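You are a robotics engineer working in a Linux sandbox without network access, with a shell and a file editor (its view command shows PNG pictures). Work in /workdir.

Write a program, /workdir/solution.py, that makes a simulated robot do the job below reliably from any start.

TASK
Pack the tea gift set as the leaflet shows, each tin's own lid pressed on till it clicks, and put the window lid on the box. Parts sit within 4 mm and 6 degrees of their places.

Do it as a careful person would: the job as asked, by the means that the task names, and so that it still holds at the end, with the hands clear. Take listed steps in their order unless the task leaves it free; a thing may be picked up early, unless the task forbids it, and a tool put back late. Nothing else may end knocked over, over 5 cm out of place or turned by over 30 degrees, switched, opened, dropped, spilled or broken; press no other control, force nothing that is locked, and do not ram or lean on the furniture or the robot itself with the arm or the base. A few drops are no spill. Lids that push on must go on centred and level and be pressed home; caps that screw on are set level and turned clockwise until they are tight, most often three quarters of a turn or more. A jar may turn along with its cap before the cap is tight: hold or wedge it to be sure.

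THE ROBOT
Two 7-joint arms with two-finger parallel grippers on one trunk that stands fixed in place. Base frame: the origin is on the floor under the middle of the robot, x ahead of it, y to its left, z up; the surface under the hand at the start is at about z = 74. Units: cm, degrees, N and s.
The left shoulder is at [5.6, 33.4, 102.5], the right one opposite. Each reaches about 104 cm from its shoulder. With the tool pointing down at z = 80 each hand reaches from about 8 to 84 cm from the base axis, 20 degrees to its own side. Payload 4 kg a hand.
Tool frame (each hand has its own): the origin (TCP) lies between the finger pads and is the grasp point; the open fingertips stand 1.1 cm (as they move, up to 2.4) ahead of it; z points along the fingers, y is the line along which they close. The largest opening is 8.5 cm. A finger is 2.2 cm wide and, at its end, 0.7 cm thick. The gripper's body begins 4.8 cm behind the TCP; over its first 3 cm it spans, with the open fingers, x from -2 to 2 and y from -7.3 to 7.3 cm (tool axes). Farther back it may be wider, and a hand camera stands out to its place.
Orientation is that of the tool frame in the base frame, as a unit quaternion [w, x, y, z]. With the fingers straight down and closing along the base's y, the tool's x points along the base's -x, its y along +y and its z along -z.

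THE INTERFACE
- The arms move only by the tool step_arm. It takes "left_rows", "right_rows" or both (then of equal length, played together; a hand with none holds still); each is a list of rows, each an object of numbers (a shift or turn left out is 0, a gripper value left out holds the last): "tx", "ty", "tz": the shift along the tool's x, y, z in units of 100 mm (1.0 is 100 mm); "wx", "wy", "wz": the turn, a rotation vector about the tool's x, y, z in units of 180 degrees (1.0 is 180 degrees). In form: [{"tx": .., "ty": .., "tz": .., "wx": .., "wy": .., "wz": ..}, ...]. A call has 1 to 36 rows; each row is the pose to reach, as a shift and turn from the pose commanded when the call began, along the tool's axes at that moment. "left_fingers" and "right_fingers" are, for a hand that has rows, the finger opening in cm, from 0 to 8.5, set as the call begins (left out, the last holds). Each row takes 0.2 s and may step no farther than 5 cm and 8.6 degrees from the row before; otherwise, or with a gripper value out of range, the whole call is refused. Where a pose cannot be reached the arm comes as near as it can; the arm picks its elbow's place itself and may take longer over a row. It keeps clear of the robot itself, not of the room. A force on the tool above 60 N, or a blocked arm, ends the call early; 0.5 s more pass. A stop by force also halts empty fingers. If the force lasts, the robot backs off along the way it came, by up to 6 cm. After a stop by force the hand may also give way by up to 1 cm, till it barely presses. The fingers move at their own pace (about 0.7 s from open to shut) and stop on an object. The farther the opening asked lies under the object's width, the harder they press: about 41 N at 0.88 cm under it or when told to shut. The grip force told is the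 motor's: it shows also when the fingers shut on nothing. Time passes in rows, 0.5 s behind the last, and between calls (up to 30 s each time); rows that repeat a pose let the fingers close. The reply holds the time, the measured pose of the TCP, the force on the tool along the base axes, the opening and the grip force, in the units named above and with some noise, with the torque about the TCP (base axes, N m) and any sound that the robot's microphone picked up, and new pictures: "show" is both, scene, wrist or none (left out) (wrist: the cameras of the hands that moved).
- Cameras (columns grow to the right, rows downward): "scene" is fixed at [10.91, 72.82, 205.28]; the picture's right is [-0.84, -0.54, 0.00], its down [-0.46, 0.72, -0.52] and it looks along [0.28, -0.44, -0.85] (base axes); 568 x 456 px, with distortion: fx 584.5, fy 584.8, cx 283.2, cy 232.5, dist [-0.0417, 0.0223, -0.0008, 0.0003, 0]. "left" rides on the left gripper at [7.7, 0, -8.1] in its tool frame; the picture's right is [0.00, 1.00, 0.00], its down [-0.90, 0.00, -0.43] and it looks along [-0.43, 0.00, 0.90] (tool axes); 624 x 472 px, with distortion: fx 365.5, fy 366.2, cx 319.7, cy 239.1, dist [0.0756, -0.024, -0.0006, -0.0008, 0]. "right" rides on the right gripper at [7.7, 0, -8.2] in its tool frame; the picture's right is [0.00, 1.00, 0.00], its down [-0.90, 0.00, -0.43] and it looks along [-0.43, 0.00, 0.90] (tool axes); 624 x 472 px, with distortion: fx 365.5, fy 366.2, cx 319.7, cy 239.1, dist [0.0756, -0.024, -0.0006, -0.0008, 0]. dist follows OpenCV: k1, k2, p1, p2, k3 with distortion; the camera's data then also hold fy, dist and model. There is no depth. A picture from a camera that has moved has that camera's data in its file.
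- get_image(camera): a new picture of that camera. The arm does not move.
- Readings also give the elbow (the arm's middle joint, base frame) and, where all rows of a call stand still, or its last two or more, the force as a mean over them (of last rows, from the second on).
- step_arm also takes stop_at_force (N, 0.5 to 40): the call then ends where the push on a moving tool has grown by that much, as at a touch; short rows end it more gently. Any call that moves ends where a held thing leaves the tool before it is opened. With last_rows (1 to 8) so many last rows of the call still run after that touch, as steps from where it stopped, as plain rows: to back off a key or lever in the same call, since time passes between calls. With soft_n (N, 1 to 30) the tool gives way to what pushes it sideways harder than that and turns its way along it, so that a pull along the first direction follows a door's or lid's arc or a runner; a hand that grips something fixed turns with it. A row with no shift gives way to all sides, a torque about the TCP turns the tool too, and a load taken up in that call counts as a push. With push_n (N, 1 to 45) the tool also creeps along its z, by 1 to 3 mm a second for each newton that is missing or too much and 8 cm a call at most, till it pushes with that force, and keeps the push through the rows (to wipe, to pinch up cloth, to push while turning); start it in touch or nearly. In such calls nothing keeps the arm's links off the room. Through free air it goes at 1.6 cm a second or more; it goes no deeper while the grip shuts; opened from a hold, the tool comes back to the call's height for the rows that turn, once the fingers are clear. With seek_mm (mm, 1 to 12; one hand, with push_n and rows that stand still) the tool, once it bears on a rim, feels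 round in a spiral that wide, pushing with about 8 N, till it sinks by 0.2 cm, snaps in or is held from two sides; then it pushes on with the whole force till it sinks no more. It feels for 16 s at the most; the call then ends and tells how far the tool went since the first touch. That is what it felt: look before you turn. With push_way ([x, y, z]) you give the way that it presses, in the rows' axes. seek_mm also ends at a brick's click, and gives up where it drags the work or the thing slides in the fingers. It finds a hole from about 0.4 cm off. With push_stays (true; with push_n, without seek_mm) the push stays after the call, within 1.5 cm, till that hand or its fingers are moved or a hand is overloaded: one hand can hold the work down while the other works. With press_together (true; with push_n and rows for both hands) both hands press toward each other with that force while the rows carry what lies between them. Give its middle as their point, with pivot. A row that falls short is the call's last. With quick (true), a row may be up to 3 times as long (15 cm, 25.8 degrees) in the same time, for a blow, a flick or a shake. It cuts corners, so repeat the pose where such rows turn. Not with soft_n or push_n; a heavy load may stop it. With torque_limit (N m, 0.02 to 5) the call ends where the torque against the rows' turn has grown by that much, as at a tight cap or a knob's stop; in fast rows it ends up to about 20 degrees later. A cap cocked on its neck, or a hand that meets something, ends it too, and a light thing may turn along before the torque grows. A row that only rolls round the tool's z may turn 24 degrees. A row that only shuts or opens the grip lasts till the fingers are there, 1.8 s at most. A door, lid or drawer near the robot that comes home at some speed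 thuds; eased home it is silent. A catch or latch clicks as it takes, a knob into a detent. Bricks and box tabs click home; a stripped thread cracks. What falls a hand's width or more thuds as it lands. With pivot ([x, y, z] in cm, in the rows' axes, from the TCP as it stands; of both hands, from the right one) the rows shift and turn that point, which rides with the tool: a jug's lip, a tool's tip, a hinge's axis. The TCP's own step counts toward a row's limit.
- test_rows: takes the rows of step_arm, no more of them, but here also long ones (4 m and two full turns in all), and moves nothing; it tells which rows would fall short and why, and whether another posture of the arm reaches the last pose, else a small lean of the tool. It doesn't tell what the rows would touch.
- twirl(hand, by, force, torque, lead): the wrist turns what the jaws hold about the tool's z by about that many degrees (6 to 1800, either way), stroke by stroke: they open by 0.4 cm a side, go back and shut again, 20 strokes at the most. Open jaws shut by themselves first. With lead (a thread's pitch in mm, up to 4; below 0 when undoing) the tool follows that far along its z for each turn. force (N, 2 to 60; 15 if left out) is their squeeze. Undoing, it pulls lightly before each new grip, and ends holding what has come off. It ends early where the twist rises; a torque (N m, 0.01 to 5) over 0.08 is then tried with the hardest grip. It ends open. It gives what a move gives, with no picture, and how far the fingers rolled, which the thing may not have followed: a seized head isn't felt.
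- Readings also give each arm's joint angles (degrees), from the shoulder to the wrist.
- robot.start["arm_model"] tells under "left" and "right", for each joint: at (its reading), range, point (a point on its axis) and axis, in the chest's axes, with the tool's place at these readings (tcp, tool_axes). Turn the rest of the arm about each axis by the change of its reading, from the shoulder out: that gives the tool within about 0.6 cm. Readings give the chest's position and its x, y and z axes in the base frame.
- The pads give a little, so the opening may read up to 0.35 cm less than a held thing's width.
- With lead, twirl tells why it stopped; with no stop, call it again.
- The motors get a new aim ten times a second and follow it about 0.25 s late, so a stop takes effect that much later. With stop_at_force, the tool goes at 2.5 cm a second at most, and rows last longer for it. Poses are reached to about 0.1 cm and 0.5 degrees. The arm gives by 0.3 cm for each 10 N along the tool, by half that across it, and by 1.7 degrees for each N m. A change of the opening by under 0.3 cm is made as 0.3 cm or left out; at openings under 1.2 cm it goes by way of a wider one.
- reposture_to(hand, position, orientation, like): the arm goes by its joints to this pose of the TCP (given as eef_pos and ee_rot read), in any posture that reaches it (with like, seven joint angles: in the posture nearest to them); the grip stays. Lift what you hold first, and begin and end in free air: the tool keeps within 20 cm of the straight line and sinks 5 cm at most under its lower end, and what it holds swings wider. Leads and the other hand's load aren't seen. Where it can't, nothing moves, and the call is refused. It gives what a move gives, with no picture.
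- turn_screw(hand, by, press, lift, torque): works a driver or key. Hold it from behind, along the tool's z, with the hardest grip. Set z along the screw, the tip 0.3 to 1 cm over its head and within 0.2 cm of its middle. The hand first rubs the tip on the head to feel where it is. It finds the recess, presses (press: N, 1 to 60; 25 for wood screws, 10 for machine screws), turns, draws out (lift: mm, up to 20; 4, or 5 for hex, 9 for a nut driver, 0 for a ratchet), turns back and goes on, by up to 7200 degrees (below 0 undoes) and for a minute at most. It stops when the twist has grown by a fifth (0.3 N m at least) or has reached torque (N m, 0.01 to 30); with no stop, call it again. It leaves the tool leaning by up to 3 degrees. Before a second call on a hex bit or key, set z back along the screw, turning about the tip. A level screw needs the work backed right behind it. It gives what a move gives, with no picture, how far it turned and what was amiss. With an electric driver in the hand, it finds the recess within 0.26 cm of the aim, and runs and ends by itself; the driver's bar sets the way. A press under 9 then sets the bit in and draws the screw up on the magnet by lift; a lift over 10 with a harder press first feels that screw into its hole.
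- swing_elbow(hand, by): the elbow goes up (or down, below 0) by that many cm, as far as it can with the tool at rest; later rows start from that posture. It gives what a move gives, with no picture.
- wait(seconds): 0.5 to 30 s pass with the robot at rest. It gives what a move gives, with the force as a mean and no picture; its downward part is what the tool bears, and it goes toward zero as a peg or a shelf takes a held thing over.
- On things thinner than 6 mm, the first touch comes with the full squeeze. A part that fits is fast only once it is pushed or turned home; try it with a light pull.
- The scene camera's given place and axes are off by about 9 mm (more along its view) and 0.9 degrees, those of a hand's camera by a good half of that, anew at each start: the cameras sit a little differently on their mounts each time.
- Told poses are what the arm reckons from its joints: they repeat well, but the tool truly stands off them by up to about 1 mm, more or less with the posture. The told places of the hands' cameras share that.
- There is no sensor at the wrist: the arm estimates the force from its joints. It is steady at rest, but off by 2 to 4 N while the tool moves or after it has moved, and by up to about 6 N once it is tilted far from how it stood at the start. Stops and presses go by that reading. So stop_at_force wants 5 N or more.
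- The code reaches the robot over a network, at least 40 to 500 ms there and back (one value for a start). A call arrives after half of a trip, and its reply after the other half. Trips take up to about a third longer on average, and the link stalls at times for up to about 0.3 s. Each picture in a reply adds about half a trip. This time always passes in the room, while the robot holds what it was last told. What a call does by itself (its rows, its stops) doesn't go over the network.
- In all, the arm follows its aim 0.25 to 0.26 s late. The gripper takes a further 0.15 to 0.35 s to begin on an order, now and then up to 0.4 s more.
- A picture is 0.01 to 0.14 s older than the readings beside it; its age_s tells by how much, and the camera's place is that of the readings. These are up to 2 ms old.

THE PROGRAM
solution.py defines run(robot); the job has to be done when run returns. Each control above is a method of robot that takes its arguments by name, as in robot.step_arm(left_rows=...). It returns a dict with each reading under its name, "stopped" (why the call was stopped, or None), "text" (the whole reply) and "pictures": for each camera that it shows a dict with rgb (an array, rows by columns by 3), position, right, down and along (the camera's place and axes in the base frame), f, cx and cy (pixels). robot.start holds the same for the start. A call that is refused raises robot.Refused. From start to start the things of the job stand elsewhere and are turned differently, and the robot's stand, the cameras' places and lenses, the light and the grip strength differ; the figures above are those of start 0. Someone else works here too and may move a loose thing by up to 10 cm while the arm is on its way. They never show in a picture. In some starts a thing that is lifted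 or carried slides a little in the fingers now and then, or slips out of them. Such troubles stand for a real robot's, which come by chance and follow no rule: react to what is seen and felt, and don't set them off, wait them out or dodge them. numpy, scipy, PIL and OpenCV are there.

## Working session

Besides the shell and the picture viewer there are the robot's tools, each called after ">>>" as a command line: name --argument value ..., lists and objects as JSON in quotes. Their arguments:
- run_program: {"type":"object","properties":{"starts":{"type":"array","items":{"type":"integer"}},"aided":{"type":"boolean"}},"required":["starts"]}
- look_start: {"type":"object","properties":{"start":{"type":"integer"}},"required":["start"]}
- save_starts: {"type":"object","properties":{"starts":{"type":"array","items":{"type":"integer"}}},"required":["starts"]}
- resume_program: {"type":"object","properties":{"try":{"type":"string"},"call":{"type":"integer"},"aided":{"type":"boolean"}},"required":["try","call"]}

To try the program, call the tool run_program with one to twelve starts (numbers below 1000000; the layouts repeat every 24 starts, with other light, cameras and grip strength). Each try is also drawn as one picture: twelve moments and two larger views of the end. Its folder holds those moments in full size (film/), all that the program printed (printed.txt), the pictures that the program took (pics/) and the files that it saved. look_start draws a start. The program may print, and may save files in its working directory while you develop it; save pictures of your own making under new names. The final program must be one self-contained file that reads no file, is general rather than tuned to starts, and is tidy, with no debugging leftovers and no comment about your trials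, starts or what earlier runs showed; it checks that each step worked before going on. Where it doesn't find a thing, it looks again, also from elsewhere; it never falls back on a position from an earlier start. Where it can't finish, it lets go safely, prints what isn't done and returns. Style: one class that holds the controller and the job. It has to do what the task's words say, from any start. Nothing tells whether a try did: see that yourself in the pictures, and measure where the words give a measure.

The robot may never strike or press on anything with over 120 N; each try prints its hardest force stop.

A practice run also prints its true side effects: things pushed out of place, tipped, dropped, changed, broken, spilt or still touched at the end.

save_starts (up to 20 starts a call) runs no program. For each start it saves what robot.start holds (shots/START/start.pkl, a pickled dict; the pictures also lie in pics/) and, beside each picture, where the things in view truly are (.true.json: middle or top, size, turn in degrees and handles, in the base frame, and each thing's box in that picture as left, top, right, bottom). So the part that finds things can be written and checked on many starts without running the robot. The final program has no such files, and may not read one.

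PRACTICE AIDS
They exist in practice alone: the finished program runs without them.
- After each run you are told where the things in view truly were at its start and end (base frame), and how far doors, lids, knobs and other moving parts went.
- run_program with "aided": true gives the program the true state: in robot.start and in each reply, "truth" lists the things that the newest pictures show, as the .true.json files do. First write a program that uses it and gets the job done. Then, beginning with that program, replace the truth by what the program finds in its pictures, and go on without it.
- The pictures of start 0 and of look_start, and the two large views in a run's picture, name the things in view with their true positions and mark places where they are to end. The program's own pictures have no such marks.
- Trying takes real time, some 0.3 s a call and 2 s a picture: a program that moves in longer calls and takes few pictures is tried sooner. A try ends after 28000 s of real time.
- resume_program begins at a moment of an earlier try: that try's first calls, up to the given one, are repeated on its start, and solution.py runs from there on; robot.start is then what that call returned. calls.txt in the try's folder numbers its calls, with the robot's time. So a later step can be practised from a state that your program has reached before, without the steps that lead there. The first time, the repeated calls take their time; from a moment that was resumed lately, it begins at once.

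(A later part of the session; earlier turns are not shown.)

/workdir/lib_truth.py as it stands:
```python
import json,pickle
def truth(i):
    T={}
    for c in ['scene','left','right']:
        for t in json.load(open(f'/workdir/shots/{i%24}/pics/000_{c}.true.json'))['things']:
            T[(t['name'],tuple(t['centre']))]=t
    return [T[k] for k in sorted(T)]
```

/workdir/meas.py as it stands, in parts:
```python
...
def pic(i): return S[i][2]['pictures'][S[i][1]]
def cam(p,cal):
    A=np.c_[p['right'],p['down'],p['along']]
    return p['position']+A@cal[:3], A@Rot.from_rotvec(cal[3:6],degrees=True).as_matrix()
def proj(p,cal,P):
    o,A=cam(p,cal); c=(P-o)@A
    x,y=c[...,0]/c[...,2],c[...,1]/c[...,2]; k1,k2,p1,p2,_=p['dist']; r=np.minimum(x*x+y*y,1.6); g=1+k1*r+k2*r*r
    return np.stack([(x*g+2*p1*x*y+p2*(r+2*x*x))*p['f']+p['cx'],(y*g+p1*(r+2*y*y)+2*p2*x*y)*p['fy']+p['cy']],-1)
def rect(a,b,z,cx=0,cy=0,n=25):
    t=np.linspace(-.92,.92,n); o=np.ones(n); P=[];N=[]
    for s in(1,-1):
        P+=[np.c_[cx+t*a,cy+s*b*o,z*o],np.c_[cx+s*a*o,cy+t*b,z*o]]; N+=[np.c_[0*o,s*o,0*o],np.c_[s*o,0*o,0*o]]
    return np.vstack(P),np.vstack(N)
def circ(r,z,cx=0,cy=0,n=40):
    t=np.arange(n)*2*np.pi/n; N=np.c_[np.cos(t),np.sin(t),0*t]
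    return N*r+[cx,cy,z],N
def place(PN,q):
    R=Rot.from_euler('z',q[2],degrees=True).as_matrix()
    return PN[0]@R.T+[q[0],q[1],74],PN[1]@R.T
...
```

View /workdir/view/a.png

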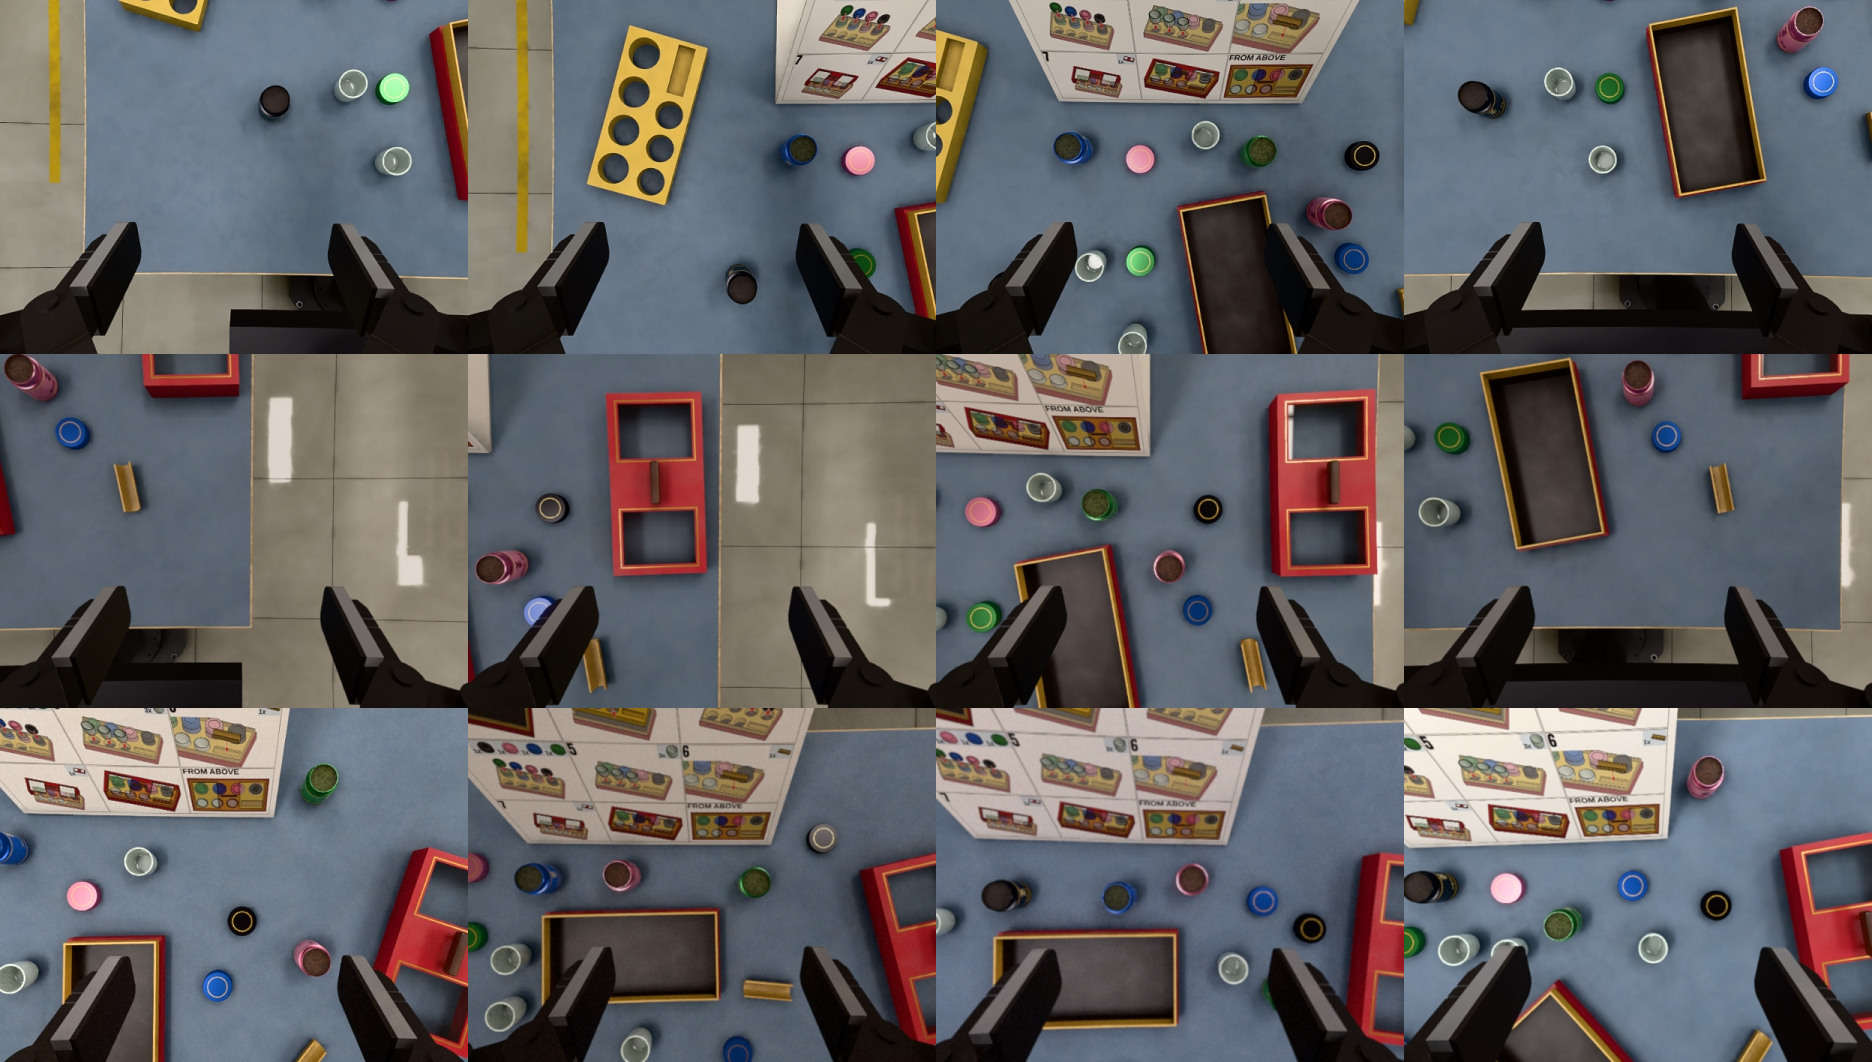

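```bash
cd /workdir; cat > /tmp/a.py <<'E'
import pickle,cv2,sys,numpy as np,collections
sys.path.insert(0,'/workdir')
from meas import proj,circ,rect,place
from lib_truth import truth
D=collections.defaultdict(list)
for i in (0,1,2,3,5,7,11,13,17,19,21,22):
    S=pickle.load(open(f'runs/008_start{i}/shots.pkl','rb')); tc=[]
    for t,h,r in S:
        p=r['pictures'][h]; im=cv2.GaussianBlur(p['rgb'].astype(np.float32),(0,0),1)
        hsv=cv2.cvtColor(im/255,cv2.COLOR_RGB2HSV)
        m=(abs(hsv[...,0]-212)<25)&(hsv[...,1]>.12)&(hsv[...,1]<.55)&(hsv[...,2]>.25)
        c=np.median(im[m],0); tc.append(c)
        im=im/c*np.array([92,111,132],np.float32)
        D['table'].append(im[m][::500])
        for o in truth(i):
            n=o['name'];q=[*o['centre'][:2],o['yaw']]
            L={}
            if 'tin lid' in n: L[n]=circ(1,1.3)
            elif 'tea tin' in n:
                L[n+' tea']=circ(1,5.2); P,N=circ(2.5,3); q[2]=0
                v=p['position']-o['centre']; v/=np.linalg.norm(v); k=N@v>.35
                if k.any(): L[n]=(P[k],N[k])
            elif 'cup' in n: L[n]=circ(1.2,3.8); L['cuprim']=circ(2.1,3.8)
            elif 'scoop' in n: L[n]=rect(3,.6,1.5)
            elif 'foam' in n: L[n]=rect(12,.05,2.4)
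            elif 'window' in n: L[n]=rect(2,2,4,0,4.5)
            elif 'box' in n: L[n]=rect(8,2,.4)
            for k,PN in L.items():
                u=proj(p,np.zeros(6),place(PN,q)[0]).round().astype(int)
                ok=(u[:,0]>0)&(u[:,0]<623)&(u[:,1]>0)&(u[:,1]<280)
                D[k].append(im[u[ok,1],u[ok,0]])
    tc=np.array(tc); print(i,tc[:7].mean(0).round(),tc[:7,1].round(),tc[7:].mean(0).round())
for k,v in sorted(D.items()):
    v=np.vstack(v).astype(np.float32); hsv=cv2.cvtColor(v[None]/255,cv2.COLOR_RGB2HSV)[0]
    h=hsv[:,0]; 
    if 'rose' in k or 'window' in k or 'smoked' in k or 'box' in k: h=(h+180)%360-180
    pc=lambda a:np.percentile(a,[2,15,50,85,98]).round(2)
    print(f'{k:20s} H',pc(h).round(),'S',pc(hsv[:,1]),'V',pc(hsv[:,2]))
E
python3 /tmp/a.py
```

```text
0 [104. 118. 134.] [126. 112. 124. 123. 111. 115. 112.] [109. 122. 138.]
1 [ 90. 102. 121.] [111. 107. 103. 104. 104.  96.  90.] [ 97. 109. 125.]
2 [ 80.  96. 116.] [102.  94.  99. 101.  90. 100.  87.] [ 93. 110. 132.]
3 [ 97. 111. 131.] [117. 109. 112. 111. 116. 112. 103.] [ 91. 102. 117.]
5 [ 95. 113. 134.] [134.  98. 107. 124. 105. 114. 105.] [ 96. 110. 128.]
7 [ 89. 100. 107.] [110. 106. 105. 108.  90.  91.  88.] [ 82.  91. 103.]
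11 [ 96. 113. 136.] [117. 112. 120. 111. 111. 115. 104.] [ 77.  90. 108.]
13 [ 98. 110. 126.] [112. 106. 118. 116. 110. 112.  97.] [ 98. 110. 130.]
17 [ 95. 110. 129.] [130. 109. 107. 121.  99. 105. 101.] [ 86. 105. 127.]
19 [ 91. 109. 130.] [117. 114. 109. 119.  98. 107.  98.] [ 91. 107. 129.]
21 [ 95. 110. 125.] [123. 110. 105. 117. 104. 110.  99.] [ 89.  99. 111.]
22 [119. 131. 146.] [132. 134. 140. 128. 126. 136. 122.] [106. 123. 142.]
bamboo scoop         H [ 36.  38.  39.  40. 211.] S [0.12 0.41 0.56 0.8  0.9 ] V [0.34 0.42 0.53 0.63 0.72]
cuprim               H [141. 154. 177. 210. 212.] S [0.07 0.09 0.13 0.29 0.33] V [0.32 0.43 0.53 0.72 0.88]
foam insert          H [44. 45. 45. 47. 58.] S [0.47 0.54 0.6  0.62 0.66] V [0.5  0.79 0.84 0.89 0.92]
jasmine tea tin      H [ 74. 100. 133. 146. 170.] S [0.36 0.47 0.7  0.86 0.95] V [0.17 0.2  0.25 0.32 0.4 ]
jasmine tea tin tea  H [66. 70. 72. 75. 99.] S [0.4  0.44 0.49 0.56 0.77] V [0.15 0.22 0.27 0.3  0.32]
jasmine tin lid      H [ 81. 110. 129. 134. 144.] S [0.21 0.35 0.68 0.8  0.86] V [0.27 0.3  0.39 0.9  1.01]
oolong tea tin       H [210. 215. 218. 222. 240.] S [0.11 0.39 0.76 0.95 0.98] V [0.24 0.31 0.39 0.46 0.72]
oolong tea tin tea   H [ 55.  61.  66.  72. 215.] S [0.18 0.25 0.31 0.41 0.63] V [0.11 0.16 0.2  0.23 0.31]
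oolong tin lid       H [215. 215. 219. 223. 230.] S [0.26 0.42 0.75 0.95 0.98] V [0.39 0.47 0.6  0.98 1.08]
rose tea tin         H [-128.  -32.  -25.  -15.   80.] S [0.02 0.36 0.44 0.55 0.69] V [0.3  0.35 0.42 0.51 0.71]
rose tea tin tea     H [-20.  11.  17.  20.  24.] S [0.29 0.38 0.44 0.52 0.68] V [0.16 0.22 0.27 0.3  0.47]
rose tin lid         H [-94. -27. -20. -10.   8.] S [0.06 0.16 0.4  0.46 0.49] V [0.49 0.56 0.74 0.93 1.01]
smoked tea tin       H [-161. -150. -130.   42.   74.] S [0.05 0.17 0.46 0.8  0.91] V [0.02 0.07 0.12 0.21 0.37]
smoked tea tin tea   H [-39.   2.  12.  20.  28.] S [0.15 0.18 0.22 0.29 0.6 ] V [0.08 0.14 0.17 0.19 0.2 ]
smoked tin lid       H [-133.  -98.  -10.   44.   77.] S [0.03 0.08 0.44 0.7  0.86] V [0.02 0.03 0.16 0.46 0.66]
table                H [210. 211. 212. 213. 215.] S [0.27 0.29 0.3  0.32 0.37] V [0.32 0.44 0.52 0.55 0.59]
tasting cup          H [135. 147. 156. 168. 194.] S [0.07 0.1  0.12 0.15 0.18] V [0.29 0.39 0.47 0.61 0.82]
tea set box          H [-66. -30.  -5.  12.  22.] S [0.02 0.04 0.07 0.12 0.22] V [0.17 0.23 0.27 0.32 0.36]
window lid           H [-6. -5. -4. -3. -2.] S [0.53 0.58 0.64 0.69 0.84] V [0.43 0.61 0.7  0.74 0.77]
```

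```bash
cd /workdir; cat > /tmp/b.py <<'E'
import sys; sys.path.insert(0,'/workdir')
from meas import *
d=pickle.load(open('/tmp/d2.pkl','rb'))
out=[]
for i,xp in [(33,1.1),(33,0.7),(30,0.7)]:
    r=S[i][2]; q=r['left_ee_rot']; R=Rot.from_quat([*q[1:],q[0]]).as_matrix(); p=np.array(r['left_eef_pos'])
    g=r['left_finger_gap']/2
    Y,Z=np.meshgrid(np.arange(-1,6.01,1/60)+g,np.arange(-5,3.01,1/60))
    P=np.stack([Y*0+xp,Y,Z],-1)@R.T+p
    U=proj(pic(i),d['cl'],P).astype(np.float32)
    im=cv2.remap(pic(i)['rgb'],U[...,0],U[...,1],cv2.INTER_CUBIC); im=(255*(im/255)**.5).astype(np.uint8)
    im[::60,::4]=255; im[::4,::60]=255; out.append(im)
cv2.imwrite('view/a.png',np.hstack(out)[...,::-1])
# leaflet corners and label lines
def lf(y):
    t=np.linspace(.03,.97,25)[:,None]; a=np.radians(y[3]); up=np.array([0,np.cos(a),np.sin(a)])
    P=np.vstack([[21,0,y[4]]+t*up*28,[-21,0,y[4]]+t*up*28]); N=np.repeat([[1.,0,0],[-1,0,0]],25,0)
    return P,N
for i in (14,15,16,17,55,53):
    cal=d['cl' if i<30 else 'cr']; c=np.array([72.5,11.] if i<30 else [71.4,-11.7]); o,A=cam(pic(i),cal); v=o[:2]-c; v/=np.linalg.norm(v)
    z=np.arange(-.5,5.5,.02); U=proj(pic(i),cal,np.c_[np.tile(c+2.5*v,(len(z),1)),74+z])
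    pr=map_coordinates(pic(i)['rgb'].astype(float)@[.6,.5,-.6],[U[:,1],U[:,0]],order=1)
    from scipy.signal import find_peaks
    k,_=find_peaks(pr,prominence=25); print(i,z[k])
E
python3 /tmp/b.py
```

```text
14 [2.74]
15 [0.52 1.12 2.76 3.56]
16 [0.6  1.22 2.38 2.78 3.1  3.6 ]
17 [2.92]
55 [3.76]
53 [0.48 3.66]
```

View /workdir/view/a.png

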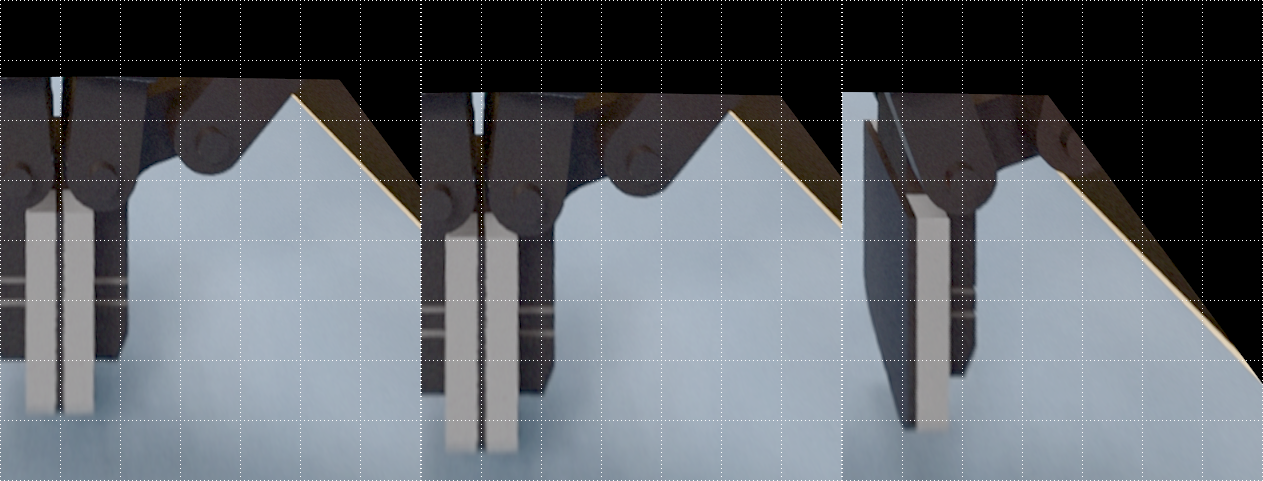

